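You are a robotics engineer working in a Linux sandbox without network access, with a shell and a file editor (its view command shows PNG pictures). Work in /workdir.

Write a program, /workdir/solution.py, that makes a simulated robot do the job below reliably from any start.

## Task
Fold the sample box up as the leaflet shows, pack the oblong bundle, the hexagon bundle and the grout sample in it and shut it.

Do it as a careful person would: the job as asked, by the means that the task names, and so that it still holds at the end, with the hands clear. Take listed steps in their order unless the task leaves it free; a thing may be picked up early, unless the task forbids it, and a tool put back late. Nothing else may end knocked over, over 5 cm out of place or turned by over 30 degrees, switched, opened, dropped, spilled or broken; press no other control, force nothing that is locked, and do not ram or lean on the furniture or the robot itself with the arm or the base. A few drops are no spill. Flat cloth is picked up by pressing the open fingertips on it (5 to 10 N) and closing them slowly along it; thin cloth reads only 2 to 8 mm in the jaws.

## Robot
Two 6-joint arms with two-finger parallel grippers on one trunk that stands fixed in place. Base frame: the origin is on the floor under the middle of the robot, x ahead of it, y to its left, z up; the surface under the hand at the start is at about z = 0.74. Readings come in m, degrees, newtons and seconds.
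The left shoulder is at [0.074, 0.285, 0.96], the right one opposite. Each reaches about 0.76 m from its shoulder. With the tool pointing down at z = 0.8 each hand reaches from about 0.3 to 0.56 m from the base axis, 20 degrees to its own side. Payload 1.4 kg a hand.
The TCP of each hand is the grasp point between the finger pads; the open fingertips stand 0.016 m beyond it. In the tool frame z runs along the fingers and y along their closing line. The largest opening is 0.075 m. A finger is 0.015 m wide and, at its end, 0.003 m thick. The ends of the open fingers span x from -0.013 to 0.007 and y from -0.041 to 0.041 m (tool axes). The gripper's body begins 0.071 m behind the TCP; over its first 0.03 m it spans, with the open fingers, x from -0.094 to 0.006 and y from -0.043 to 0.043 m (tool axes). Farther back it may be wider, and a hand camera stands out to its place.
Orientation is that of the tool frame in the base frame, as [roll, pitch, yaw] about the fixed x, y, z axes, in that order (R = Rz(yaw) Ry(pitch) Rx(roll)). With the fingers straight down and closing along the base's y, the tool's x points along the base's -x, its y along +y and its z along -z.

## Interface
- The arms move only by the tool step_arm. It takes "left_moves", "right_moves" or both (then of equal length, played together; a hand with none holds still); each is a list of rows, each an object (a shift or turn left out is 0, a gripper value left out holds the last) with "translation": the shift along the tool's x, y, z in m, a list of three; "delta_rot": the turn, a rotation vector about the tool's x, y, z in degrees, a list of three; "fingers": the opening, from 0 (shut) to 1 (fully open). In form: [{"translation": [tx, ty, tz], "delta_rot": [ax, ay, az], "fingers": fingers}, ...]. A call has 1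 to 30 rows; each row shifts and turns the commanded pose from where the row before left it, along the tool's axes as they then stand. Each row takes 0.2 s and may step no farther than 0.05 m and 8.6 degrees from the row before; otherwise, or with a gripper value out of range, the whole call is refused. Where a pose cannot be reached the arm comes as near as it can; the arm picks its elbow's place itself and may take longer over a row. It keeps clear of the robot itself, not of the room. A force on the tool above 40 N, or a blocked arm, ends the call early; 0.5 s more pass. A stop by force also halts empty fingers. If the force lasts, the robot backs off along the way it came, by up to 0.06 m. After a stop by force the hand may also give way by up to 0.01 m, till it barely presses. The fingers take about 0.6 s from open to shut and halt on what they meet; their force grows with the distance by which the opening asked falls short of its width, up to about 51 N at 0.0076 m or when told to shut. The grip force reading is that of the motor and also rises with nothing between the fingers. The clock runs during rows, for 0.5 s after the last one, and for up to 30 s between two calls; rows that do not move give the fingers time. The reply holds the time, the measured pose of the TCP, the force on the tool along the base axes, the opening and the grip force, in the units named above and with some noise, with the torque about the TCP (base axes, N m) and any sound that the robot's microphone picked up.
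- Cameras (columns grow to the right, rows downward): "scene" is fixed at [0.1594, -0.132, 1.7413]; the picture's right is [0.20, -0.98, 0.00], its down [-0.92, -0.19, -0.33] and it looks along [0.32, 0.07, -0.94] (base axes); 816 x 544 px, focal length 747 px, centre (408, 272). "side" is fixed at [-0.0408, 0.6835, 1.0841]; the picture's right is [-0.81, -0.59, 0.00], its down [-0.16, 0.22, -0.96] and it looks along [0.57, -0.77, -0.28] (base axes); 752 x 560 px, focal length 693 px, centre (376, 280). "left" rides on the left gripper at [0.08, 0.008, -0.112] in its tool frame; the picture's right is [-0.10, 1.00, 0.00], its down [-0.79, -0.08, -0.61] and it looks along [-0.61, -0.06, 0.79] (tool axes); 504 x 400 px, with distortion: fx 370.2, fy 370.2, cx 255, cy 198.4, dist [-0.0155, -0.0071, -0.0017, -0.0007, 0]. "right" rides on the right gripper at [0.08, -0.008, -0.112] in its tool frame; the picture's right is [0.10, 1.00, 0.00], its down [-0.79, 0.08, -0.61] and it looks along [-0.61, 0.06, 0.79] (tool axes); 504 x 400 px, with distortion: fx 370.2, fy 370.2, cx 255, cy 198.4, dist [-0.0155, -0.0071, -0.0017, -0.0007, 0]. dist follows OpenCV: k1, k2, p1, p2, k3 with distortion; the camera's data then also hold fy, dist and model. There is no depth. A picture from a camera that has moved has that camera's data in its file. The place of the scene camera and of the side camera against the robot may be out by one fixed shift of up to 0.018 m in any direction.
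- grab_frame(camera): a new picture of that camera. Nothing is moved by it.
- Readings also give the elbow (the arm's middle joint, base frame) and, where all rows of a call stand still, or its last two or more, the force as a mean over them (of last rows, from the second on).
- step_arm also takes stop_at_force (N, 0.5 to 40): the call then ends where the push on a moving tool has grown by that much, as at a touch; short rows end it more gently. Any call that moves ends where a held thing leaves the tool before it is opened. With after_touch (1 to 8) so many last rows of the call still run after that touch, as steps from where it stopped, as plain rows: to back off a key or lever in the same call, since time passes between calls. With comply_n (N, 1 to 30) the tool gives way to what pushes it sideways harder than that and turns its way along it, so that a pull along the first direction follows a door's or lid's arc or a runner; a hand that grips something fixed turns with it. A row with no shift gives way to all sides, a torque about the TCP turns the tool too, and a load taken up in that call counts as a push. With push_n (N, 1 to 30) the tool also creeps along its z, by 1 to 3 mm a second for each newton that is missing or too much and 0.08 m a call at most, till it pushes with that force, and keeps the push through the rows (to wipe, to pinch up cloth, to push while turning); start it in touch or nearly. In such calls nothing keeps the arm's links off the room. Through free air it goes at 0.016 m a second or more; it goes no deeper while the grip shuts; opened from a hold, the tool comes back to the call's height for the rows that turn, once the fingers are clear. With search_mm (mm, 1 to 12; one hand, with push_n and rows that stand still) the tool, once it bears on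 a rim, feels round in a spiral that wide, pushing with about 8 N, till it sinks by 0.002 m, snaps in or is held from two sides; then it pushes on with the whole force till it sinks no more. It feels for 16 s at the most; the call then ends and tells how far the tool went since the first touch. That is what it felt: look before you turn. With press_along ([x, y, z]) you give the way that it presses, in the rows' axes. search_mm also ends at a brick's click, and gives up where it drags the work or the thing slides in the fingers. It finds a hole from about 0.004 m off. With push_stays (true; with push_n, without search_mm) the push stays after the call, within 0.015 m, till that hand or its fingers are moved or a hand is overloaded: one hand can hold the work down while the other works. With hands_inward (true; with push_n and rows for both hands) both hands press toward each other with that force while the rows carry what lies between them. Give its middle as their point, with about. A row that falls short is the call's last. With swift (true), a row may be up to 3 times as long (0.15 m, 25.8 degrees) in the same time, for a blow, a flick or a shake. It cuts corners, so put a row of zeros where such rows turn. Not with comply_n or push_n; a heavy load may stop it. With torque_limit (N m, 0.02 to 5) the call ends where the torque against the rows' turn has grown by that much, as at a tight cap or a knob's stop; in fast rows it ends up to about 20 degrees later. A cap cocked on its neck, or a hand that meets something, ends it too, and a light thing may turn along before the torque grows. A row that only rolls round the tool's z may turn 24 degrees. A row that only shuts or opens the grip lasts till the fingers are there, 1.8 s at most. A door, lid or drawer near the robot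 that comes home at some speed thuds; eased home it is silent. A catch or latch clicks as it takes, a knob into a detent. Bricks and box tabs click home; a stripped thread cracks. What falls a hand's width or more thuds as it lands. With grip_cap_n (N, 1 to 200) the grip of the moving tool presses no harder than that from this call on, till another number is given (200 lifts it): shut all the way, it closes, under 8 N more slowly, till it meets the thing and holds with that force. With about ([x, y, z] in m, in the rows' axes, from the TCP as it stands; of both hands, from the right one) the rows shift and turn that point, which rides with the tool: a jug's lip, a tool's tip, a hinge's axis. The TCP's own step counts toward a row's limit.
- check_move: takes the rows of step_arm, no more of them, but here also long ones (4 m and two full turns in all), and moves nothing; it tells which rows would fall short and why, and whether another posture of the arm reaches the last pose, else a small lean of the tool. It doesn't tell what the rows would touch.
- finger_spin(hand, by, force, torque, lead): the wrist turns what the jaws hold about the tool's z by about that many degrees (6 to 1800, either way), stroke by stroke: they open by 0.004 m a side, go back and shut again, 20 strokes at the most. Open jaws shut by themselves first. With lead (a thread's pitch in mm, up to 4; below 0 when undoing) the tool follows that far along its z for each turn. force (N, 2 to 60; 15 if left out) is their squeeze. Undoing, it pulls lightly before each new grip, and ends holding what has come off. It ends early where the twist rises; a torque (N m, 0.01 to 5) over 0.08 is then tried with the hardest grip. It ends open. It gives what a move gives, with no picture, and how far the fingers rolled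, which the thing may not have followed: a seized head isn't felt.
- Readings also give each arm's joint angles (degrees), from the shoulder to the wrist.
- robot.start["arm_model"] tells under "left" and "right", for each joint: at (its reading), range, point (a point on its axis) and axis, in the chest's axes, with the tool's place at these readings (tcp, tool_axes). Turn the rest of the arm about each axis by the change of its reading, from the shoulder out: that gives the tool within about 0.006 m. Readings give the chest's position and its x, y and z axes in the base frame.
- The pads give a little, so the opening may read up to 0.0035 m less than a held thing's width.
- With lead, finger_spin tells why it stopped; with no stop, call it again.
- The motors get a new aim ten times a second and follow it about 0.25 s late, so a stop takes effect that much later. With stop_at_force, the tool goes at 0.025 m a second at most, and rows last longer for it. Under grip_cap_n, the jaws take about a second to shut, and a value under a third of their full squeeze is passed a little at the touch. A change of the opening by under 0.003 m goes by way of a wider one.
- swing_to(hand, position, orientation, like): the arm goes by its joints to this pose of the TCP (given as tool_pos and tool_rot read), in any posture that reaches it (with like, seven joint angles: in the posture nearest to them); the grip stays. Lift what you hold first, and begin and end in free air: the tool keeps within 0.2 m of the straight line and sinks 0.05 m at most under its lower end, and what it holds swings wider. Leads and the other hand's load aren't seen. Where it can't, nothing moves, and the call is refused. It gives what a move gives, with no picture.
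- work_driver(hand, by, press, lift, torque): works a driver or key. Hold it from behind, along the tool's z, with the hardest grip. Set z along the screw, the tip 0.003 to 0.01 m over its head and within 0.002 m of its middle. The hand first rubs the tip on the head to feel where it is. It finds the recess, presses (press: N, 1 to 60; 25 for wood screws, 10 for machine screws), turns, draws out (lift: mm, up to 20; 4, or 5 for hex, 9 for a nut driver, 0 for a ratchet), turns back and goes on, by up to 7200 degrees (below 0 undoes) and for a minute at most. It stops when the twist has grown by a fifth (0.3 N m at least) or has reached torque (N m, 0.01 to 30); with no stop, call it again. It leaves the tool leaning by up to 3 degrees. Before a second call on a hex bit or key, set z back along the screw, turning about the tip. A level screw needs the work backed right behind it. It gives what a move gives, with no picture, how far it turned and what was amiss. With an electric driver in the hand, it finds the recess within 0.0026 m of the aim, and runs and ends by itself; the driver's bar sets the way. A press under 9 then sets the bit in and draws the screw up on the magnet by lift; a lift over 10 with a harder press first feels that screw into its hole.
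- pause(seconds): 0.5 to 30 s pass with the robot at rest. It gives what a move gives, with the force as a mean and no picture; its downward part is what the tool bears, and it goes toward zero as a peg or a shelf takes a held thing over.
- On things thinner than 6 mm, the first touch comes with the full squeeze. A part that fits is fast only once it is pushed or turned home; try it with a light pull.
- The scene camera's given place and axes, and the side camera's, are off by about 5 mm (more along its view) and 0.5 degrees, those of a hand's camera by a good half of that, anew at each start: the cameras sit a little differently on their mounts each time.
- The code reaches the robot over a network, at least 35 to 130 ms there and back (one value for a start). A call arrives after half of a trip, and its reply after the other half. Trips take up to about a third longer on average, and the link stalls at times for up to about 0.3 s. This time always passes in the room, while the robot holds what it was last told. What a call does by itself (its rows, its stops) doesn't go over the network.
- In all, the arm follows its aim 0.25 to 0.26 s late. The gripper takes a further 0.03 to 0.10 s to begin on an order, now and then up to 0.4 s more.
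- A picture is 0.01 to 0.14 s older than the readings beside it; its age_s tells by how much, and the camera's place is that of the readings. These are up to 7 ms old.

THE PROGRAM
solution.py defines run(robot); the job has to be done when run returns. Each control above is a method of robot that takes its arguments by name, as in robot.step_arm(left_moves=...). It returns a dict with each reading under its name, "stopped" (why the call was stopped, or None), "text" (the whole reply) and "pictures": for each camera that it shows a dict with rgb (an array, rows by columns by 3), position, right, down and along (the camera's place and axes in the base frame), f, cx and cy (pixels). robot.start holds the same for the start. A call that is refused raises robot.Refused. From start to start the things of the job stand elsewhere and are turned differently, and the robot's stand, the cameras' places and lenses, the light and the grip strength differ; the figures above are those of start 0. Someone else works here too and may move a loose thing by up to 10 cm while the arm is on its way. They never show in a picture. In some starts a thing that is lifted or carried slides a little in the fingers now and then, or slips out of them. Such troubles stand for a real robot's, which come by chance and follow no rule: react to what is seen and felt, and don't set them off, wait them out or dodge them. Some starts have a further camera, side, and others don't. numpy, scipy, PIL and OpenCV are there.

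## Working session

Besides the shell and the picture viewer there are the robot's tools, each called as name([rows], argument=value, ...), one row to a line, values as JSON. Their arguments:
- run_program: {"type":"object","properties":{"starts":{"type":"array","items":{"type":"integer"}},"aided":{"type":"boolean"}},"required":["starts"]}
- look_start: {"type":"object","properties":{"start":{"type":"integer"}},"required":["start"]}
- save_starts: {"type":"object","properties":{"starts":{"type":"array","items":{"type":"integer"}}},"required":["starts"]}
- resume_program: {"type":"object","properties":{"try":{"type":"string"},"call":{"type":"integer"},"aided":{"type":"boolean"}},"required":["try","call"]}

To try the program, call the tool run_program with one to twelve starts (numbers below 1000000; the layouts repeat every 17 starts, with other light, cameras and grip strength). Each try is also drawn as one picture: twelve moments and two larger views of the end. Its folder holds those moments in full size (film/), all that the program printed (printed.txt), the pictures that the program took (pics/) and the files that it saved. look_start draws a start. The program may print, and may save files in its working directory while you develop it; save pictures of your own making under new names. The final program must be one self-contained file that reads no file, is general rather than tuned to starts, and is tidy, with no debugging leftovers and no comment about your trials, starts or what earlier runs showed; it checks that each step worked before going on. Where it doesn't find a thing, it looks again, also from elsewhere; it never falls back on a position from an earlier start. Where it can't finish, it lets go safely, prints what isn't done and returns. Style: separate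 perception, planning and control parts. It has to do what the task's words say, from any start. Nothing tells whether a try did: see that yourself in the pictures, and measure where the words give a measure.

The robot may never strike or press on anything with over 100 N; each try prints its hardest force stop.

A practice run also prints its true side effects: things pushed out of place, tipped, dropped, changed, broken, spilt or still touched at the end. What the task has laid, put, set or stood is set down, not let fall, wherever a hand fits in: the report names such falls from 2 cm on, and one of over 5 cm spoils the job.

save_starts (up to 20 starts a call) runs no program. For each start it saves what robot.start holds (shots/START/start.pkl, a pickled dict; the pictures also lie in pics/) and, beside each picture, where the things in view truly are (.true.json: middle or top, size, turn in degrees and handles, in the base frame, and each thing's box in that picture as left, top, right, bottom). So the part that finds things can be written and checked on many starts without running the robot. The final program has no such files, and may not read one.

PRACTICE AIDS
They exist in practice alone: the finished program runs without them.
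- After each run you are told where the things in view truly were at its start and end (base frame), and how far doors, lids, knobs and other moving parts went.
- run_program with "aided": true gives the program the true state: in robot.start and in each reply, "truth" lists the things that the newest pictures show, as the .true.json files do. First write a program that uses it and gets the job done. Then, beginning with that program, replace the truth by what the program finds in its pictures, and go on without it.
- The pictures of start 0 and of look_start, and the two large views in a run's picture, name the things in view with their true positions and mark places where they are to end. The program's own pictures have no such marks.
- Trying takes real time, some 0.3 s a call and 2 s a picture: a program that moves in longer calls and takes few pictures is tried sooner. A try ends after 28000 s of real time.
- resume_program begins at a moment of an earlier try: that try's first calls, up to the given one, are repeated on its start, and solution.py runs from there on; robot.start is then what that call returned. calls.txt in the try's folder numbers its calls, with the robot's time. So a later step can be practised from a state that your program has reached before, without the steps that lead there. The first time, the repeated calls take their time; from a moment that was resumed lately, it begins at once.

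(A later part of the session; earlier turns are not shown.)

run_program(starts=[0,17,34,51], aided=true)

```text
start 0: the program ran to its end; ended at 910 s after 612 calls; force stops 1, the hardest at 40 N; side effects: none; picture: runs/031_start0/film.png
truly, at the start (base frame, m): sample box middle [0.415, -0.011, 0.741], turned 27.0 degrees; oblong bundle middle [0.444, -0.365, 0.75], turned -12.0 degrees; sample box inside top [0.415, -0.009, 0.743], turned 27.0 degrees; hexagon bundle middle [0.358, -0.232, 0.75], turned 76.0 degrees; grout sample middle [0.57, -0.247, 0.755], turned -47.0 degrees; sample box left back ear middle [0.263, 0.033, 0.741], turned to 0.0 degrees (shut 90.0, open 0.0); sample box back wall middle [0.368, 0.085, 0.741], turned to -0.0 degrees (shut 90.0, open 0.0); sample box left lid wing middle [0.225, 0.132, 0.741], turned to 0.0 degrees (shut 90.0, open 0.0); sample box left side middle [0.311, -0.063, 0.741], turned to 0.0 degrees (shut 90.0, open 0.0); sample box lid middle [0.322, 0.177, 0.741], turned to -0.0 degrees (shut 90.0, open 0.0); sample box left front ear middle [0.359, -0.159, 0.741], turned to -0.0 degrees (shut 90.0, open 0.0); sample box right back ear middle [0.472, 0.137, 0.741], turned to 0.0 degrees (shut 90.0, open 0.0); sample box lid flap middle [0.278, 0.264, 0.741], turned to 0.0 degrees (shut 90.0, open 0.0); sample box right lid wing middle [0.416, 0.227, 0.741], turned to 0.0 degrees (shut 90.0, open 0.0); sample box front wall middle [0.463, -0.107, 0.741], turned to -0.0 degrees (shut 90.0, open 0.0); sample box right side middle [0.52, 0.042, 0.741], turned to 0.0 degrees (shut 90.0, open 0.0)
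truly, at the end (base frame, m): sample box middle [0.414, -0.061, 0.742], turned -3.0 degrees; oblong bundle middle [0.444, -0.365, 0.75], turned -12.0 degrees; sample box inside top [0.414, -0.059, 0.743], turned -3.0 degrees; hexagon bundle middle [0.358, -0.232, 0.75], turned 76.0 degrees; grout sample middle [0.57, -0.247, 0.755], turned -47.0 degrees; sample box lid flap middle [0.43, 0.22, 0.762], turned to 103.5 degrees (shut 90.0, open 0.0); sample box left lid wing middle [0.344, 0.156, 0.761], turned to 103.2 degrees (shut 90.0, open 0.0); sample box lid middle [0.426, 0.148, 0.741], turned to 0.1 degrees (shut 90.0, open 0.0); sample box left back ear middle [0.351, 0.024, 0.772], turned to 83.5 degrees (shut 90.0, open 0.0); sample box back wall middle [0.42, 0.046, 0.742], turned to -0.1 degrees (shut 90.0, open 0.0); sample box right back ear middle [0.483, 0.017, 0.768], turned to 83.6 degrees (shut 90.0, open 0.0); sample box right lid wing middle [0.532, 0.145, 0.742], turned to 0.7 degrees (shut 90.0, open 0.0); sample box left side middle [0.318, -0.055, 0.767], turned to 80.0 degrees (shut 90.0, open 0.0); sample box right side middle [0.507, -0.066, 0.767], turned to 87.0 degrees (shut 90.0, open 0.0); sample box left front ear middle [0.342, -0.138, 0.772], turned to 83.7 degrees (shut 90.0, open 0.0); sample box inner wall middle [0.409, -0.153, 0.799], turned to 68.9 degrees (shut 90.0, open 0.0)
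truly, parts that move: sample box left back ear turns from 90 (shut) to 0 (open) degrees: 0 at the start, -1.2 to 149.1 on the way, 83.5 at the end; sample box back wall turns from 90 (shut) to 0 (open) degrees: -0 at the start, -0.4 to 0.6 on the way, -0.1 at the end; sample box left lid wing turns from 90 (shut) to 0 (open) degrees: 0 at the start, 0 to 172 on the way, 103.2 at the end; sample box left side turns from 90 (shut) to 0 (open) degrees: 0 at the start, 0 to 134.9 on the way, 80 at the end; sample box lid turns from 90 (shut) to 0 (open) degrees: -0 at the start, -0.2 to 0.2 on the way, 0.1 at the end; sample box left front ear turns from 90 (shut) to 0 (open) degrees: -0 at the start, -1.2 to 149.8 on the way, 83.7 at the end; sample box right back ear turns from 90 (shut) to 0 (open) degrees: 0 at the start, -27.9 to 150.1 on the way, 83.6 at the end; sample box lid flap turns from 90 (shut) to 0 (open) degrees: 0 at the start, 0 to 172 on the way, 103.5 at the end

start 17: the program ran to its end; ended at 980 s after 610 calls; force stops 0; side effects: none; picture: runs/031_start17/film.png
truly, at the start (base frame, m): sample box middle [0.415, -0.011, 0.741], turned 27.0 degrees; oblong bundle middle [0.444, -0.365, 0.75], turned -12.0 degrees; sample box inside top [0.415, -0.009, 0.743], turned 27.0 degrees; hexagon bundle middle [0.358, -0.232, 0.75], turned 76.0 degrees; grout sample middle [0.57, -0.247, 0.755], turned -47.0 degrees; sample box left back ear middle [0.263, 0.033, 0.741], turned to 0.0 degrees (shut 90.0, open 0.0); sample box left front ear middle [0.359, -0.159, 0.741], turned to -0.0 degrees (shut 90.0, open 0.0); sample box left lid wing middle [0.225, 0.132, 0.741], turned to 0.0 degrees (shut 90.0, open 0.0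); sample box back wall middle [0.368, 0.085, 0.741], turned to -0.0 degrees (shut 90.0, open 0.0); sample box left side middle [0.311, -0.063, 0.741], turned to 0.0 degrees (shut 90.0, open 0.0); sample box lid middle [0.322, 0.177, 0.741], turned to -0.0 degrees (shut 90.0, open 0.0); sample box inner wall middle [0.489, -0.158, 0.741], turned to -0.0 degrees (shut 90.0, open 0.0); sample box lid flap middle [0.278, 0.264, 0.741], turned to 0.0 degrees (shut 90.0, open 0.0); sample box wall top middle [0.476, -0.132, 0.741], turned to -0.0 degrees (shut 90.0, open 0.0); sample box right back ear middle [0.472, 0.137, 0.741], turned to 0.0 degrees (shut 90.0, open 0.0); sample box right lid wing middle [0.416, 0.227, 0.741], turned to 0.0 degrees (shut 90.0, open 0.0)
truly, at the end (base frame, m): sample box middle [0.416, -0.058, 0.742], turned -3.0 degrees; oblong bundle middle [0.444, -0.365, 0.75], turned -12.0 degrees; sample box inside top [0.416, -0.056, 0.743], turned -3.0 degrees; hexagon bundle middle [0.358, -0.232, 0.75], turned 76.0 degrees; grout sample middle [0.57, -0.247, 0.755], turned -47.0 degrees; sample box left lid wing middle [0.345, 0.159, 0.761], turned to 102.7 degrees (shut 90.0, open 0.0); sample box lid flap middle [0.431, 0.222, 0.762], turned to 103.4 degrees (shut 90.0, open 0.0); sample box lid middle [0.427, 0.151, 0.741], turned to 0.0 degrees (shut 90.0, open 0.0); sample box left back ear middle [0.357, 0.027, 0.768], turned to 83.9 degrees (shut 90.0, open 0.0); sample box back wall middle [0.422, 0.049, 0.742], turned to -0.1 degrees (shut 90.0, open 0.0); sample box right back ear middle [0.484, 0.02, 0.768], turned to 84.0 degrees (shut 90.0, open 0.0); sample box right lid wing middle [0.534, 0.148, 0.743], turned to 4.8 degrees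 (shut 90.0, open 0.0); sample box left side middle [0.324, -0.053, 0.767], turned to 88.8 degrees (shut 90.0, open 0.0); sample box right side middle [0.508, -0.063, 0.767], turned to 88.8 degrees (shut 90.0, open 0.0); sample box left front ear middle [0.349, -0.133, 0.768], turned to 89.6 degrees (shut 90.0, open 0.0); sample box wall top middle [0.412, -0.136, 0.793], turned to 81.1 degrees (shut 90.0, open 0.0)
truly, parts that move: sample box left back ear turns from 90 (shut) to 0 (open) degrees: 0 at the start, -20.9 to 149.8 on the way, 83.9 at the end; sample box left front ear turns from 90 (shut) to 0 (open) degrees: -0 at the start, -20.9 to 150.5 on the way, 89.6 at the end; sample box left lid wing turns from 90 (shut) to 0 (open) degrees: 0 at the start, 0 to 172 on the way, 102.7 at the end; sample box back wall turns from 90 (shut) to 0 (open) degrees: -0 at the start, -0.6 to 1.5 on the way, -0.1 at the end; sample box left side turns from 90 (shut) to 0 (open) degrees: 0 at the start, 0 to 143.7 on the way, 88.8 at the end; sample box lid turns from 90 (shut) to 0 (open) degrees: -0 at the start, -0.3 to 0.2 on the way, 0 at the end; sample box inner wall turns from 90 (shut) to 0 (open) degrees: -0 at the start, -0 to 110 on the way, 98 at the end; sample box lid flap turns from 90 (shut) to 0 (open) degrees: 0 at the start, 0 to 172 on the way, 103.4 at the end

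start 34: the program ran to its end; ended at 585 s after 353 calls; force stops 1, the hardest at 40 N; side effects: none; picture: runs/031_start34/film.png
truly, at the start (base frame, m): sample box middle [0.415, -0.011, 0.741], turned 27.0 degrees; oblong bundle middle [0.444, -0.365, 0.75], turned -12.0 degrees; sample box inside top [0.415, -0.009, 0.743], turned 27.0 degrees; hexagon bundle middle [0.358, -0.232, 0.75], turned 76.0 degrees; grout sample middle [0.57, -0.247, 0.755], turned -47.0 degrees; sample box left back ear middle [0.263, 0.033, 0.741], turned to 0.0 degrees (shut 90.0, open 0.0); sample box left side middle [0.311, -0.063, 0.741], turned to 0.0 degrees (shut 90.0, open 0.0); sample box back wall middle [0.368, 0.085, 0.741], turned to -0.0 degrees (shut 90.0, open 0.0); sample box left lid wing middle [0.225, 0.132, 0.741], turned to 0.0 degrees (shut 90.0, open 0.0); sample box lid middle [0.322, 0.177, 0.741], turned to -0.0 degrees (shut 90.0, open 0.0); sample box left front ear middle [0.359, -0.159, 0.741], turned to -0.0 degrees (shut 90.0, open 0.0); sample box front wall middle [0.463, -0.107, 0.741], turned to -0.0 degrees (shut 90.0, open 0.0); sample box right back ear middle [0.472, 0.137, 0.741], turned to 0.0 degrees (shut 90.0, open 0.0); sample box right side middle [0.52, 0.042, 0.741], turned to 0.0 degrees (shut 90.0, open 0.0); sample box wall top middle [0.476, -0.132, 0.741], turned to -0.0 degrees (shut 90.0, open 0.0); sample box lid flap middle [0.278, 0.264, 0.741], turned to 0.0 degrees (shut 90.0, open 0.0)
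truly, at the end (base frame, m): sample box middle [0.378, 0.012, 0.742], turned -1.0 degrees; oblong bundle middle [0.444, -0.365, 0.75], turned -12.0 degrees; sample box inside top [0.378, 0.014, 0.743], turned -1.0 degrees; hexagon bundle middle [0.357, -0.232, 0.75], turned 79.0 degrees; grout sample middle [0.57, -0.247, 0.755], turned -47.0 degrees; sample box lid flap middle [0.384, 0.293, 0.762], turned to 103.3 degrees (shut 90.0, open 0.0); sample box lid middle [0.382, 0.221, 0.741], turned to 0.0 degrees (shut 90.0, open 0.0); sample box left lid wing middle [0.276, 0.227, 0.742], turned to 0.4 degrees (shut 90.0, open 0.0); sample box left back ear middle [0.316, 0.094, 0.768], turned to 84.1 degrees (shut 90.0, open 0.0); sample box back wall middle [0.38, 0.119, 0.742], turned to -0.1 degrees (shut 90.0, open 0.0); sample box right back ear middle [0.444, 0.092, 0.768], turned to 84.4 degrees (shut 90.0, open 0.0); sample box right lid wing middle [0.489, 0.223, 0.742], turned to 0.2 degrees (shut 90.0, open 0.0); sample box left side middle [0.286, 0.014, 0.767], turned to 87.9 degrees (shut 90.0, open 0.0); sample box right side middle [0.471, 0.01, 0.767], turned to 87.1 degrees (shut 90.0, open 0.0); sample box left front ear middle [0.314, -0.068, 0.768], turned to 84.1 degrees (shut 90.0, open 0.0); sample box right front ear middle [0.44, -0.07, 0.768], turned to 83.9 degrees (shut 90.0, open 0.0)
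truly, parts that move: sample box left back ear turns from 90 (shut) to 0 (open) degrees: 0 at the start, -28.8 to 149.9 on the way, 84.1 at the end; sample box left side turns from 90 (shut) to 0 (open) degrees: 0 at the start, 0 to 147 on the way, 87.9 at the end; sample box back wall turns from 90 (shut) to 0 (open) degrees: -0 at the start, -0.7 to 0.3 on the way, -0.1 at the end; sample box left lid wing turns from 90 (shut) to 0 (open) degrees: 0 at the start, 0 to 0.4 on the way, 0.4 at the end; sample box lid turns from 90 (shut) to 0 (open) degrees: -0 at the start, -0.2 to 0.4 on the way, 0 at the end; sample box left front ear turns from 90 (shut) to 0 (open) degrees: -0 at the start, -28.9 to 150.2 on the way, 84.1 at the end; sample box front wall turns from 90 (shut) to 0 (open) degrees: -0 at the start, -0.6 to 0.4 on the way, 0 at the end; sample box right back ear turns from 90 (shut) to 0 (open) degrees: 0 at the start, -26.6 to 150.2 on the way, 84.4 at the end

start 51: the program ran to its end; ended at 877 s after 551 calls; force stops 1, the hardest at 40 N; side effects: none; picture: runs/031_start51/film.png
truly, at the start (base frame, m): sample box middle [0.415, -0.011, 0.741], turned 27.0 degrees; oblong bundle middle [0.444, -0.365, 0.75], turned -12.0 degrees; sample box inside top [0.415, -0.009, 0.743], turned 27.0 degrees; hexagon bundle middle [0.358, -0.232, 0.75], turned 76.0 degrees; grout sample middle [0.57, -0.247, 0.755], turned -47.0 degrees; sample box left back ear middle [0.263, 0.033, 0.741], turned to 0.0 degrees (shut 90.0, open 0.0); sample box back wall middle [0.368, 0.085, 0.741], turned to -0.0 degrees (shut 90.0, open 0.0); sample box left lid wing middle [0.225, 0.132, 0.741], turned to 0.0 degrees (shut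 90.0, open 0.0); sample box left side middle [0.311, -0.063, 0.741], turned to 0.0 degrees (shut 90.0, open 0.0); sample box lid middle [0.322, 0.177, 0.741], turned to -0.0 degrees (shut 90.0, open 0.0); sample box left front ear middle [0.359, -0.159, 0.741], turned to -0.0 degrees (shut 90.0, open 0.0); sample box inner wall middle [0.489, -0.158, 0.741], turned to -0.0 degrees (shut 90.0, open 0.0); sample box right back ear middle [0.472, 0.137, 0.741], turned to 0.0 degrees (shut 90.0, open 0.0); sample box wall top middle [0.476, -0.132, 0.741], turned to -0.0 degrees (shut 90.0, open 0.0); sample box lid flap middle [0.278, 0.264, 0.741], turned to 0.0 degrees (shut 90.0, open 0.0); sample box front wall middle [0.463, -0.107, 0.741], turned to -0.0 degrees (shut 90.0, open 0.0)
truly, at the end (base frame, m): sample box middle [0.35, -0.001, 0.742], turned -6.0 degrees; oblong bundle middle [0.444, -0.365, 0.75], turned -12.0 degrees; sample box inside top [0.351, 0.001, 0.743], turned -6.0 degrees; hexagon bundle middle [0.358, -0.232, 0.75], turned 76.0 degrees; grout sample middle [0.57, -0.247, 0.755], turned -47.0 degrees; sample box lid flap middle [0.379, 0.3, 0.755], turned to 39.0 degrees (shut 90.0, open 0.0); sample box left back ear middle [0.295, 0.086, 0.767], turned to 83.8 degrees (shut 90.0, open 0.0); sample box left lid wing middle [0.266, 0.221, 0.75], turned to 24.6 degrees (shut 90.0, open 0.0); sample box lid middle [0.371, 0.208, 0.741], turned to 0.0 degrees (shut 90.0, open 0.0); sample box back wall middle [0.361, 0.106, 0.742], turned to -0.0 degrees (shut 90.0, open 0.0); sample box right lid wing middle [0.456, 0.203, 0.761], turned to 94.9 degrees (shut 90.0, open 0.0); sample box right back ear middle [0.422, 0.074, 0.768], turned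 to 83.9 degrees (shut 90.0, open 0.0); sample box left side middle [0.259, 0.008, 0.767], turned to 89.3 degrees (shut 90.0, open 0.0); sample box right side middle [0.443, -0.01, 0.767], turned to 86.9 degrees (shut 90.0, open 0.0); sample box left front ear middle [0.28, -0.075, 0.767], turned to 84.1 degrees (shut 90.0, open 0.0); sample box right front ear middle [0.406, -0.088, 0.769], turned to 84.1 degrees (shut 90.0, open 0.0)
truly, parts that move: sample box left back ear turns from 90 (shut) to 0 (open) degrees: 0 at the start, -41.7 to 149.4 on the way, 83.8 at the end; sample box back wall turns from 90 (shut) to 0 (open) degrees: -0 at the start, -1.7 to 1 on the way, -0 at the end; sample box left lid wing turns from 90 (shut) to 0 (open) degrees: 0 at the start, 0 to 50.1 on the way, 24.6 at the end; sample box left side turns from 90 (shut) to 0 (open) degrees: 0 at the start, 0 to 149.9 on the way, 89.3 at the end; sample box lid turns from 90 (shut) to 0 (open) degrees: -0 at the start, -0.2 to 1.4 on the way, 0 at the end; sample box left front ear turns from 90 (shut) to 0 (open) degrees: -0 at the start, -37.4 to 150.1 on the way, 84.1 at the end; sample box inner wall turns from 90 (shut) to 0 (open) degrees: -0 at the start, -0 to 1 on the way, 0.3 at the end; sample box right back ear turns from 90 (shut) to 0 (open) degrees: 0 at the start, -27.8 to 149.9 on the way, 83.9 at the end
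```

```bash
cd /workdir; cat > dev/lg.sh <<'E'
#!/bin/bash
# lg.sh run_start : compact log
grep -v ' LOOK' /workdir/runs/$1/log.txt | grep -v CKPT | sed 's/\[0\.[0-9]*, [-0-9.]*, 0\.74[12]\] [-0-9.]* //; s/ g=[0-9.]*//g; s/  */ /g; s/\[ /[/g; s/ \]/]/g' | cut -c1-${2:-170}
E
chmod +x dev/lg.sh; dev/lg.sh 031_start17 | grep -v -E 'CHECK (pinched|turned|back)'; for s in 0 34 51; do echo == $s; dev/lg.sh 031_start$s | grep -E 'SLOT|REST|TROUBLE|>>|PLAN lift' | cut -c1-150; done
```

```text
SLOT 0 /workdir/runs/031_start17
PLAN lift near 0.00 l c=0.00 at=[-72. 55. 3.] tilt=3 az=-180 x=90 | -
PLAN lift near 0.00 l c=0.00 at=[-72. 55. 3.] tilt=3 az=-180 x=90 | -
PLAN near 0.65 r c=0.24 at=0.0 tilt=16 az=-158 x=92 | l c=0.07 at=[25. 60. 3.] tilt=12 az=30 x=149
 CHECK over near=142 nbe=-15 nfe=-16 l: w=0.1 miss=[1.5 -4.5 4.7] Fz=11.2 r: w=0.2 miss=[9.3 4.7 -2.9] Fz=15.7
REST 71 115.1 {'near': 85, 'nfe': -8, 'nbe': -8}
PLAN lift far 0.00 l c=0.78 at=[72. 55. 3.] tilt=8 az=67 x=90 | -
PLAN lift far 0.00 l c=0.86 at=[72. 55. 3.] tilt=8 az=67 x=90 | -
PLAN far 0.65 l c=0.53 at=55.0 tilt=32 az=68 x=174 | r c=0.00 at=[-25. 30. 3.] tilt=0 az=-180 x=120
 CHECK over far=63 near=85 nbe=-8 nfe=-8 l: w=0.0 miss=[4.1 -4. 1.6] Fz=-2.2 r: w=0.2 miss=[0.7 0.3 -1.6] Fz=15.3
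 CHECK over far=144 fbe=-21 ffe=-21 near=85 nbe=-8 nfe=-8 l: w=0.0 miss=[-5.1 -5.6 -2.9] Fz=11.5 r: w=0.2 miss=[0.9 -0.4 -1.6] Fz=14.4
REST 143 229.7 {'near': 85, 'nfe': -8, 'nbe': -8, 'far': 87, 'ffe': -12, 'fbe': -12}
PLAN slide 0.00 r c=0.00 at=[-122. -55. 0.] tilt=5 az=-180 x=-90 | -
PLAN near front ear 150 lead 44 1.31 r c=0.24 at=[-121. -116. 0.] tilt=5 az=-129 x=126 | l c=0.07 at=[-50. 165. 3.] tilt=12 az=60 x=-151
PLAN far front ear 150 lead 0 1.05 r c=0.91 at=[121. -116. 0.] tilt=11 az=-60 x=-79 | l c=0.07 at=[50. 110. 3.] tilt=12 az=150 x=-149
PLAN near back ear 150 lead 22 0.84 l c=0.23 at=[-121. 116. 0.] tilt=10 az=101 x=-104 | r c=0.00 at=[-50. -165. 3.] tilt=0 az=-180 x=180
PLAN far back ear 150 lead 0 1.05 l c=0.76 at=[121. 116. 0.] tilt=16 az=68 x=79 | r c=0.00 at=[50. -165. 3.] tilt=0 az=-180 x=180
REST 247 418.4 {'near': 86, 'nfe': 85, 'nbe': 85, 'far': 87, 'ffe': 85, 'fbe': 85}
PLAN lift front 0.00 r c=1.17 at=[-15. -118. 3.] tilt=8 az=-157 x=180 | -
PLAN lift front 0.00 r c=1.12 at=[-15. -118. 3.] tilt=8 az=-157 x=180 | -
PLAN front 0.66 r c=0.39 at=15.0 tilt=16 az=-90 x=180 | l c=0.23 at=[25. 30. 3.] tilt=0 az=-180 x=180
 CHECK over far=83 fbe=84 ffe=86 front=73 inner=17 near=85 nbe=84 nfe=87 top=18 l: w=0.0 miss=[0.8 -0.8 2.1] Fz=11.1
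PLAN roll 1.16 r c=0.61 at=-15.0 tilt=22 az=-90 x=180 | l c=0.55 at=[0. 60. 3.] tilt=12 az=150 x=-149
 314 9/176 at -17 -150 62 FF [-0. 0.2 -0.1] miss 2 1 -0 w64 | 40 9 10 85 85 83 85
 316 18/176 at -16 -143 67 FF [-0. 0.4 -0.2] miss 1 2 -1 w64 | 44 9 10 85 85 83 85
 318 27/176 at -16 -134 73 FF [0. 0.8 -0.4] miss 1 1 -1 w64 | 49 10 11 85 85 83 85
 320 36/176 at -16 -126 77 FF [0. 1. -0.5] miss 1 0 -1 w64 | 53 11 12 85 85 83 85
 322 45/176 at -17 -119 81 FF [0. 1.2 -0.6] miss 2 1 1 w64 | 58 11 12 85 85 83 85
 324 54/176 at -16 -111 84 FF [0. 1.4 -0.7] miss 1 -0 2 w64 | 64 11 12 85 86 83 85
 326 63/176 at -17 -103 86 FF [-0. 1.5 -0.7] miss 2 1 3 w64 | 68 11 12 85 86 83 86
 328 72/176 at -17 -96 88 FF [-0. 1.6 -0.7] miss 2 2 2 w64 | 73 12 12 84 87 83 86
 330 81/176 at -17 -86 89 FF [-0. 1.9 -0.9] miss 2 1 2 w64 | 79 12 12 84 88 83 88
 332 90/176 at -17 -75 88 FF [-0.1 2. -1.2] miss 2 -1 2 w64 | 86 12 12 84 89 83 89
 334 99/176 at -16 -68 87 FF [-0.1 1.9 -1.4] miss 1 1 2 w64 | 90 13 13 84 91 83 91
 336 108/176 at -16 -62 85 FF [-0.1 1.9 -2.] miss 1 3 1 w64 | 91 19 18 84 92 83 92
 338 117/176 at -17 -56 80 FF [-0.1 2.1 -2.9] miss 2 3 0 w64 | 91 26 23 84 97 82 95
 340 125/176 at -16 -50 73 FF [-0.1 2. -3.9] miss 1 2 -0 w64 | 91 39 24 84 99 82 96
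 342 134/176 at -16 -48 64 FF [-0.1 1.5 -4.8] miss 1 1 -0 w64 | 91 53 24 84 99 83 97
 344 143/176 at -16 -46 57 FF [-0.1 1.3 -5.] miss 1 1 -2 w58 | 91 61 29 84 98 84 98
 346 152/176 at -16 -46 51 FF [-0.1 1.5 -5.3] miss 1 -0 -5 w49 | 91 62 40 86 97 85 97
 348 158/176 at -16 -42 41 FF [-0.1 1.9 -6.2] miss 1 -5 -1 w44 | 90 70 49 87 94 87 94
 350 165/176 at -16 -46 33 FF [-0. 1.3 -5.9] miss 1 -2 1 w38 | 90 81 48 88 92 88 92
 352 174/176 at -16 -52 27 FF [-0. 1.2 -5.8] miss 1 -0 -0 w30 | 88 89 56 89 90 89 90
 354 176/176 at -16 -53 24 FF [-0. 1.2 -5.8] miss 1 -1 0 w30 | 88 89 58 89 90 89 90
 CHECK tucked far=89 fbe=84 ffe=90 front=88 inner=56 near=89 nbe=84 nfe=90 top=88 l: w=0.0 miss=[4.2 -2.4 3.3] Fz=11.5 r: w=30.1 miss=[0.9 -1. 0.5] Fz=5.5
 CHECK squeezed [0.375, 0.01, 0.743] -2.0 far=90 fbe=84 ffe=90 front=89 inner=65 near=90 nbe=84 nfe=90 top=95 l: w=0.0 miss=[4.4 -2.7 3.] Fz=13.4 r: w=20.8 miss=[0.6 -6.9
 CHECK rocked far=89 fbe=84 ffe=90 front=90 inner=110 near=88 nbe=84 nfe=90 top=70 l: w=0.0 miss=[4.8 -4.2 3.5] Fz=8.5 r: w=8.5 miss=[-0.8 -1.9 -5.7] Fz=0.5
 CHECK capped far=89 fbe=84 ffe=90 front=90 inner=109 near=88 nbe=84 nfe=90 top=72 l: w=0.0 miss=[4.8 -4.2 3.6] Fz=10.1 r: w=8.8 miss=[0.8 -2.5 -5.5] Fz=2.6
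 >> 367 None ['heard: click, click']
 CHECK wiped far=89 fbe=84 ffe=90 front=90 inner=100 near=89 nbe=84 nfe=90 top=81 l: w=0.0 miss=[4.6 -4.4 3.6] Fz=9.7 r: w=8.9 miss=[0.5 -1.3 -2.7] Fz=22.4
 CHECK capped far=89 fbe=84 ffe=90 front=90 inner=100 near=89 nbe=84 nfe=90 top=81 l: w=0.0 miss=[4.7 -4.4 3.7] Fz=11.2 r: w=9.1 miss=[0.5 -2.3 -4.1] Fz=2.7
 CHECK wiped far=89 fbe=84 ffe=90 front=90 inner=100 near=89 nbe=84 nfe=90 top=81 l: w=0.0 miss=[4.7 -4.4 3.7] Fz=9.8 r: w=9.2 miss=[0.5 -1.6 -1.6] Fz=16.1
 CHECK capped far=89 fbe=84 ffe=90 front=90 inner=100 near=89 nbe=84 nfe=90 top=81 l: w=0.0 miss=[4.8 -4.4 3.7] Fz=12.0 r: w=9.1 miss=[0.5 -2.2 -2.6] Fz=2.6
 CHECK wiped far=89 fbe=84 ffe=90 front=90 inner=99 near=89 nbe=84 nfe=90 top=82 l: w=0.0 miss=[4.7 -4.4 3.7] Fz=9.6 r: w=9.2 miss=[1.3 0.1 5.3] Fz=27.1
 CHECK open far=89 fbe=84 ffe=90 front=90 inner=98 near=89 nbe=84 nfe=90 top=81 l: w=0.0 miss=[4.8 -4.5 3.7] Fz=11.7 r: w=30.1 miss=[0.6 -1.4 3.3] Fz=-0.3
REST 391 579.2 {'front': 90, 'top': 81, 'inner': 98, 'near': 89, 'nfe': 90, 'nbe': 84, 'far': 89, 'ffe': 90, 'fbe': 84}
PLAN slide 0.00 l c=0.00 at=[-122. 0. 0.] tilt=1 az=-180 x=90 | -
PLAN lift near wing 0.00 l c=0.00 at=[-60. 224. 3.] tilt=3 az=-180 x=90 | -
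PLAN lift near wing 0.00 l c=0.00 at=[-60. 224. 3.] tilt=3 az=-180 x=90 | -
PLAN near wing 1.63 r c=0.63 at=200.0 tilt=24 az=-112 x=-86 | l c=0.28 at=[20. 225. 3.] tilt=24 az=60 x=-85
 CHECK over far=89 fbe=84 inner=98 near=89 nbe=84 nfe=90 nw=172 l: w=0.0 miss=[2.5 -1.7 3.8] Fz=11.2 r: w=0.0 miss=[-0.4 2.3 1.4] Fz=4.8
PLAN lift far wing 0.00 l c=1.22 at=[60. 248. 3.] tilt=8 az=-67 x=90 | -
PLAN lift far wing 0.00 l c=1.43 at=[60. 248. 3.] tilt=14 az=-78 x=89 | -
PLAN lift far wing 0.00 l c=1.56 at=[60. 248. 3.] tilt=14 az=-78 x=89 | -
PLAN lift far wing 0.00 l c=1.72 at=[60. 248. 3.] tilt=14 az=-78 x=89 | -
TROUBLE the far wing did not come up
PLAN lift far wing 0.00 l c=1.99 at=[60. 248. 3.] tilt=14 az=-78 x=89 | -
PLAN lift far wing 0.00 - | -
TROUBLE no way to lift the far wing
PLAN lift flap 0.00 l c=0.00 at=[-45. 258. 3.] tilt=3 az=90 x=180 | -
PLAN lift flap 0.00 l c=0.00 at=[-45. 258. 3.] tilt=3 az=90 x=180 | -
PLAN flap 0.52 l c=0.21 at=-45.0 tilt=16 az=90 x=180 | r c=0.31 at=[-48. 178. 3.] tilt=12 az=-120 x=150
 CHECK over far=89 fbe=84 fw=5 flap=172 inner=98 near=89 nbe=84 nfe=90 nw=103 l: w=0.2 miss=[3. -5.1 1.8] Fz=5.7 r: w=0.0 miss=[2. 1.1 -0.8] Fz=14.7
REST 610 978.2 {'front': 89, 'top': 81, 'inner': 98, 'flap': 103, 'near': 89, 'nfe': 90, 'nbe': 84, 'nw': 103, 'far': 89, 'ffe': 90, 'fbe': 84, 'fw': 5}
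== 0
SLOT 2 /workdir/runs/031_start0
PLAN lift near 0.00 l c=0.00 at=[-72. 55. 3.] tilt=3 az=-180 x=90 | -
 >> 22 stopped in row 3 (right hand): the force on the tool passed its limit at 40 N (the readings are from after the stop); the commanded pose is now
TROUBLE a move was stopped: stopped in row 3 (right hand): the force on the tool passed its limit at 40 N (the readings are from after the stop); the 
REST 86 122.2 {'near': 80}
PLAN lift far 0.00 l c=0.94 at=[72. 55. 3.] tilt=8 az=67 x=90 | -
PLAN lift far 0.00 l c=1.08 at=[72. 55. 3.] tilt=8 az=67 x=90 | -
REST 165 238.7 {'near': 79, 'far': 87, 'ffe': -13, 'fbe': -13}
REST 275 426.4 {'near': 80, 'nfe': 84, 'nbe': 84, 'far': 88, 'ffe': 84, 'fbe': 84}
PLAN lift front 0.00 r c=1.24 at=[-15. -118. 3.] tilt=8 az=-157 x=180 | -
REST 402 558.5 {'front': 52, 'top': 34, 'inner': 70, 'near': 80, 'nfe': 84, 'nbe': 84, 'far': 88, 'ffe': 85, 'fbe': 84}
PLAN lift near wing 0.00 l c=0.00 at=[-60. 224. 3.] tilt=3 az=-180 x=90 | -
PLAN lift near wing 0.00 l c=0.00 at=[-60. 224. 3.] tilt=3 az=-180 x=90 | -
PLAN lift far wing 0.00 l c=1.25 at=[60. 248. 3.] tilt=8 az=-67 x=90 | -
PLAN lift far wing 0.00 l c=1.52 at=[60. 248. 3.] tilt=14 az=-78 x=89 | -
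PLAN lift far wing 0.00 l c=1.70 at=[60. 248. 3.] tilt=14 az=-78 x=89 | -
PLAN lift far wing 0.00 l c=1.90 at=[60. 248. 3.] tilt=14 az=-78 x=89 | -
TROUBLE the far wing did not come up
PLAN lift far wing 0.00 - | -
TROUBLE no way to lift the far wing
PLAN lift flap 0.00 l c=0.00 at=[-45. 258. 3.] tilt=3 az=90 x=180 | -
REST 612 908.5 {'front': 51, 'top': 34, 'inner': 69, 'flap': 103, 'near': 80, 'nfe': 84, 'nbe': 84, 'nw': 103, 'far': 87, 'ffe': 85, 'fbe': 84}
== 34
SLOT 1 /workdir/runs/031_start34
PLAN lift near 0.00 l c=0.00 at=[-72. 55. 3.] tilt=3 az=-180 x=90 | -
PLAN lift near 0.00 l c=0.00 at=[-72. 55. 3.] tilt=3 az=-180 x=90 | -
REST 68 113.3 {'near': 88, 'nfe': -14, 'nbe': -14}
PLAN lift far 0.00 l c=0.62 at=[72. 55. 3.] tilt=8 az=67 x=90 | -
 >> 92 stopped in row 1 (left hand): the force on the tool passed its limit at 40 N (the readings are from after the stop); the commanded pose is now 
TROUBLE a move was stopped: stopped in row 1 (left hand): the force on the tool passed its limit at 40 N (the readings are from after the stop); the c
REST 147 230.7 {'near': 87, 'nfe': -13, 'nbe': -14, 'far': 87, 'ffe': -12, 'fbe': -12}
REST 254 416.6 {'near': 88, 'nfe': 85, 'nbe': 85, 'far': 87, 'ffe': 84, 'fbe': 85}
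PLAN lift front 0.00 r c=1.29 at=[8. -118. 3.] tilt=21 az=-172 x=179 | -
 >> 256 None ["left hand out of reach, approached as far as the arm can: row 6 (row 6: the arm would meet the robot's body; short by 0.011 m and 4.0 d
TROUBLE a move was stopped: out of reach
TROUBLE no way to reach the front wall
 >> 261 None ["left hand out of reach, approached as far as the arm can: row 5 (row 5: the arm would meet the robot's body; short by 0.005 m and 0.0 d
TROUBLE no way to reach the front wall
REST 268 445.0 {'near': 88, 'nfe': 85, 'nbe': 85, 'far': 87, 'ffe': 84, 'fbe': 85}
 >> 269 None ['right hand out of reach, approached as far as the arm can: row 15 (row 15: the arm would meet the other arm; short by 0.008 m and 4.0 d
TROUBLE a move was stopped: out of reach
 >> 270 None ['right hand out of reach, approached as far as the arm can: row 4 (row 4: the arm would meet the other arm; short by 0.02 m and 1.0 degr
PLAN lift near wing 0.00 l c=0.85 at=[-60. 224. 3.] tilt=14 az=-102 x=91 | -
 >> 274 stopped in row 2 (left hand): the arm was blocked (arm near the other arm); the commanded pose is now the measured one ['stopped in row 2 (lef
TROUBLE a move was stopped: stopped in row 2 (left hand): the arm was blocked (arm near the other arm); the commanded pose is now the measured one
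 >> 275 None ['right hand out of reach, approached as far as the arm can: row 5 (row 5: the arm would meet the other arm; short by 0.006 m and 0.0 deg
PLAN lift near wing 0.00 l c=0.89 at=[-60. 224. 3.] tilt=14 az=-102 x=91 | -
 >> 279 None ['left hand out of reach, approached as far as the arm can: row 2 (row 2: the arm would meet the other arm; short by 0.017 m and 1.0 degr
TROUBLE a move was stopped: out of reach
 >> 280 None ['right hand out of reach, approached as far as the arm can: row 4 (row 4: the arm would meet the other arm; short by 0.02 m and 1.0 degr
PLAN lift far wing 0.00 l c=0.77 at=[60. 224. 3.] tilt=14 az=-78 x=89 | -
 >> 284 None ['left hand out of reach, approached as far as the arm can: row 3 (row 3: the arm would meet the other arm; short by 0.016 m and 1.0 degr
TROUBLE a move was stopped: out of reach
 >> 285 None ['right hand out of reach, approached as far as the arm can: row 4 (row 4: the arm would meet the other arm; short by 0.017 m and 1.0 deg
PLAN lift far wing 0.00 l c=0.79 at=[60. 224. 3.] tilt=14 az=-78 x=89 | -
 >> 289 None ['left hand out of reach, approached as far as the arm can: row 3 (row 3: the arm would meet the other arm; short by 0.014 m and 1.0 degr
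TROUBLE a move was stopped: out of reach
 >> 290 None ['right hand out of reach, approached as far as the arm can: row 4 (row 4: the arm would meet the other arm; short by 0.017 m and 1.0 deg
PLAN lift flap 0.00 l c=0.00 at=[-45. 258. 3.] tilt=3 az=90 x=180 | -
PLAN lift flap 0.00 l c=0.00 at=[-45. 258. 3.] tilt=3 az=90 x=180 | -
REST 353 584.2 {'flap': 103, 'near': 88, 'nfe': 84, 'nbe': 84, 'far': 87, 'ffe': 84, 'fbe': 84}
== 51
SLOT 3 /workdir/runs/031_start51
PLAN lift near 0.00 l c=0.00 at=[-72. 55. 3.] tilt=3 az=-180 x=90 | -
PLAN lift near 0.00 l c=0.00 at=[-72. 55. 3.] tilt=3 az=-180 x=90 | -
REST 106 165.4 {'near': 89, 'nfe': -19, 'nbe': -21}
PLAN lift far 0.00 l c=0.85 at=[72. 55. 3.] tilt=8 az=67 x=90 | -
REST 166 257.1 {'near': 89, 'nfe': -19, 'nbe': -21, 'far': 87, 'ffe': -13, 'fbe': -13}
REST 265 435.5 {'near': 90, 'nfe': 85, 'nbe': 84, 'far': 87, 'ffe': 85, 'fbe': 85}
PLAN lift front 0.00 r c=1.21 at=[8. -118. 3.] tilt=21 az=-172 x=179 | -
 >> 267 None ["left hand out of reach, approached as far as the arm can: row 5 (row 5: the arm would meet the robot's body; short by 0.011 m and 4.0 d
TROUBLE a move was stopped: out of reach
 >> 268 None ["left hand out of reach, approached as far as the arm can: row 5 (row 5: the arm would meet the robot's body; short by 0.005 m and 0.0 d
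TROUBLE no way to reach the front wall
 >> 272 None ["left hand out of reach, approached as far as the arm can: row 4 (row 4: the arm would meet the robot's body; short by 0.012 m and 1.0 d
TROUBLE no way to reach the front wall
 >> 276 None ["left hand out of reach, approached as far as the arm can: row 4 (row 4: the arm would meet the robot's body; short by 0.012 m and 0.0 d
REST 279 463.6 {'near': 90, 'nfe': 85, 'nbe': 84, 'far': 88, 'ffe': 85, 'fbe': 85}
 >> 280 None ['right hand out of reach, approached as far as the arm can: row 14 (row 14: the arm would meet the other arm; short by 0.018 m and 7.0 d
TROUBLE a move was stopped: out of reach
 >> 281 None ['right hand out of reach, approached as far as the arm can: row 4 (row 4: the arm would meet the other arm; short by 0.017 m and 1.0 deg
PLAN lift near wing 0.00 l c=0.88 at=[-60. 224. 3.] tilt=14 az=-102 x=91 | -
 >> 285 None ['the left forearm leant on something, up to 4 N']
 >> 295 stopped in row 2 (left hand): the force on the tool passed its limit at 40 N (the readings are from after the stop); the commanded pose is now
TROUBLE a move was stopped: stopped in row 2 (left hand): the force on the tool passed its limit at 40 N (the readings are from after the stop); the c
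PLAN lift near wing 0.00 l c=0.91 at=[-60. 224. 3.] tilt=14 az=-102 x=91 | -
PLAN lift near wing 0.00 l c=1.13 at=[-60. 224. 3.] tilt=14 az=-102 x=91 | -
PLAN lift near wing 0.00 l c=1.52 at=[-60. 224. 3.] tilt=28 az=-96 x=92 | -
PLAN lift near wing 0.00 l c=1.73 at=[-60. 224. 3.] tilt=28 az=-96 x=92 | -
TROUBLE no way to reach the near wing
PLAN lift far wing 0.00 l c=0.71 at=[60. 224. 3.] tilt=14 az=-78 x=89 | -
PLAN lift far wing 0.00 l c=0.74 at=[60. 224. 3.] tilt=14 az=-78 x=89 | -
PLAN lift flap 0.00 l c=0.00 at=[-45. 258. 3.] tilt=3 az=90 x=180 | -
REST 551 875.6 {'flap': 39, 'near': 89, 'nfe': 84, 'nbe': 84, 'nw': 25, 'far': 87, 'ffe': 84, 'fbe': 84, 'fw': 95}
```

```bash
cd /workdir; dev/lg.sh 031_start0 | sed -n '2,9p;/PLAN roll/,/REST/p' | grep -v '^ [0-9]' | sed 's/far=8. fbe=84//; s/nbe=84//; s/ l: .* r:/ r:/'; echo; dev/lg.sh 031_start0 | sed -n '/PLAN roll/,/REST/p' | grep '^ [0-9]' | tail -14; dev/lg.sh 031_start34 | sed -n '8,12p'; cat dev/calls.py; grep -n 'LOOK' runs/031_start0/log.txt | sed -n 3,8p
```

```text
PLAN lift near 0.00 l c=0.00 at=[-72. 55. 3.] tilt=3 az=-180 x=90 | -
PLAN near 0.67 r c=0.28 at=0.0 tilt=16 az=-158 x=92 | l c=0.07 at=[25. 60. 3.] tilt=12 az=30 x=149
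 >> 22 stopped in row 3 (right hand): the force on the tool passed its limit at 40 N (the readings are from after the stop); the commanded pose is now the measured one ['
TROUBLE a move was stopped: stopped in row 3 (right hand): the force on the tool passed its limit at 40 N (the readings are from after the stop); the commanded pose is no
PLAN near 0.72 r c=0.23 at=0.0 tilt=16 az=180 x=90 | l c=0.07 at=[25. 60. 3.] tilt=12 az=30 x=149
 CHECK over near=42 r: w=0.0 miss=[6.9 1.1 0.9] Fz=3.9
 CHECK over near=134 r: w=0.0 miss=[3.9 -0.5 1.2] Fz=4.1
REST 86 122.2 {'near': 80}
PLAN roll 1.32 r c=0.54 at=-15.0 tilt=22 az=-90 x=180 | l c=0.78 at=[-20. 60. 3.] tilt=24 az=60 x=-120
 CHECK tucked  ffe=90 front=89 inner=110 near=86  nfe=90 top=36 r: w=29.4 miss=[-1.9 -1.1 -3.1] Fz=7.0
 CHECK squeezed  ffe=90 front=91 inner=124 near=87  nfe=90 top=56 r: w=8.2 miss=[-2. -1.4 -7.5] Fz=2.3
 CHECK capped  ffe=90 front=90 inner=121 near=88  nfe=90 top=58 r: w=8.8 miss=[-2.2 -1.4 -7.4] Fz=2.0
 CHECK wiped  ffe=90 front=90 inner=119 near=88  nfe=90 top=60 r: w=8.8 miss=[-1.5 -0.7 -5.1] Fz=23.8
 CHECK capped  ffe=90 front=90 inner=119 near=88  nfe=90 top=60 r: w=8.7 miss=[-1.9 -2. -6.8] Fz=3.5
 CHECK wiped  ffe=90 front=90 inner=119 near=88  nfe=90 top=61 r: w=8.8 miss=[-2. -0.9 -4.9] Fz=17.4
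 CHECK capped  ffe=90 front=90 inner=119 near=88  nfe=90 top=61 r: w=8.6 miss=[-2.1 -1.7 -5.5] Fz=4.2
 CHECK wiped  ffe=90 front=90 inner=118 near=88  nfe=90 top=61 r: w=8.6 miss=[1.5 2.4 1.4] Fz=30.2
 CHECK open  ffe=90 front=89 inner=108 near=88  nfe=90 top=52 r: w=29.8 miss=[-2.6 -3.4 -4.3] Fz=2.1
REST 402 558.5 {'front': 52, 'top': 34, 'inner': 70, 'near': 80, 'nfe': 84, 'nbe': 84, 'far': 88, 'ffe': 85, 'fbe': 84}

 342 79/176 at -15 -88 89 FF [-0.1 1.6 0.1] miss -0 1 2 w65 | 78 14 12 79 87 85 88
 344 88/176 at -14 -77 90 FF [-0.1 1.7 -0.1] miss -1 -1 1 w65 | 84 14 12 79 88 85 89
 346 97/176 at -14 -69 89 FF [-0.1 1.8 -0.5] miss -1 0 0 w65 | 89 15 13 79 90 85 90
 348 106/176 at -14 -62 87 FF [-0.1 1.9 -1.2] miss -1 1 0 w65 | 91 19 16 79 93 85 91
 350 115/176 at -14 -55 82 FF [-0.1 1.8 -2.1] miss -1 2 -1 w65 | 91 26 22 79 94 85 97
 352 124/176 at -14 -49 75 FF [-0.1 1.4 -3.] miss -1 1 -1 w65 | 91 37 24 79 96 85 100
 354 133/176 at -14 -47 68 FF [-0.1 0.7 -3.8] miss -1 1 -3 w65 | 91 38 35 80 97 84 101
 356 142/176 at -14 -46 58 FF [-0.1 0.7 -4.5] miss -1 0 -1 w60 | 91 39 54 81 96 84 101
 358 151/176 at -14 -46 52 FF [-0.1 0.7 -4.5] miss -1 0 -5 w51 | 91 36 67 82 95 84 98
 360 157/176 at -13 -41 44 FF [-0.1 1.2 -5.4] miss -2 -5 -3 w44 | 91 36 79 83 93 84 93
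 362 162/176 at -13 -45 40 FF [0. 0.7 -5.4] miss -2 -3 -3 w40 | 90 34 89 83 93 84 92
 364 169/176 at -13 -49 33 FF [0.1 0.6 -5.8] miss -2 -1 -3 w35 | 89 33 102 84 89 84 89
 366 176/176 at -13 -53 28 FF [0.1 0.7 -6.1] miss -2 -1 -4 w30 | 89 36 108 85 90 85 90
 368 176/176 at -13 -53 28 FF [0.1 0.7 -6.8] miss -2 -1 -3 w29 | 89 36 110 85 90 85 90
PLAN far 0.64 l c=0.53 at=55.0 tilt=32 az=68 x=174 | r c=0.00 at=[-25. 30. 3.] tilt=0 az=-180 x=120
 >> 92 stopped in row 1 (left hand): the force on the tool passed its limit at 40 N (the readings are from after the stop); the commanded pose is now the measured one ['s
TROUBLE a move was stopped: stopped in row 1 (left hand): the force on the tool passed its limit at 40 N (the readings are from after the stop); the commanded pose is now
PLAN far 0.64 l c=0.53 at=55.0 tilt=32 az=68 x=174 | r c=0.00 at=[-25. 30. 3.] tilt=0 az=-180 x=120
 CHECK over far=64 near=87 nbe=-14 nfe=-14 l: w=0.0 miss=[4.5 -5. 0.8] Fz=-3.8 r: w=0.0 miss=[1.4 6.1 -1.1] Fz=15.5
import sys,pickle,glob
exec(open('/workdir/dev/off.py').read())
def calls(run):
    f=open(glob.glob(f'/workdir/runs/{run}*/calls.pkl')[0],'rb');out={}
    while 1:
        try: n,k,kw,r=pickle.load(f);out[n]=(k,kw,r)
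        except EOFError: return out
if __name__=='__main__':
    C=calls(sys.argv[1])
    for n in range(int(sys.argv[2]),int(sys.argv[3])+1):
        if n in C:
            k,kw,r=C[n];print(n,k,{a:(len(b) if isinstance(b,list) else b) for a,b in kw.items()},r['time_s'],r['stopped'])
            for h in HANDS: print('    ',h[0],np.array(r[h+'_tool_pos'])*1000,r[h+'_tool_rot'],r[h+'_force'],r[h+'_joint angles'],r[h+'_width'])
5:5 LOOK left ok [418.   -5.5  26.8] ([0.415, -0.011], 27.0, 0) 
6:14 LOOK left ok [416.5  -5.8  26.8] ([0.413, -0.012], 26.0, 0) near=13/13
7:15 LOOK right ok [415.8  -7.   26.9] ([0.413, -0.012], 26.0, 0) near=13/13
9:17 LOOK right ok [415.7  -7.3  26.9] ([0.413, -0.012], 26.0, 0) near=13/13
10:18 LOOK left ok [413.8  -5.8  27.3] ([0.413, -0.012], 26.0, 0) near=13/13
13:25 LOOK left ok [426.7   6.   28.8] ([0.435, 0.004], 29.0, 0) near=13/13
```

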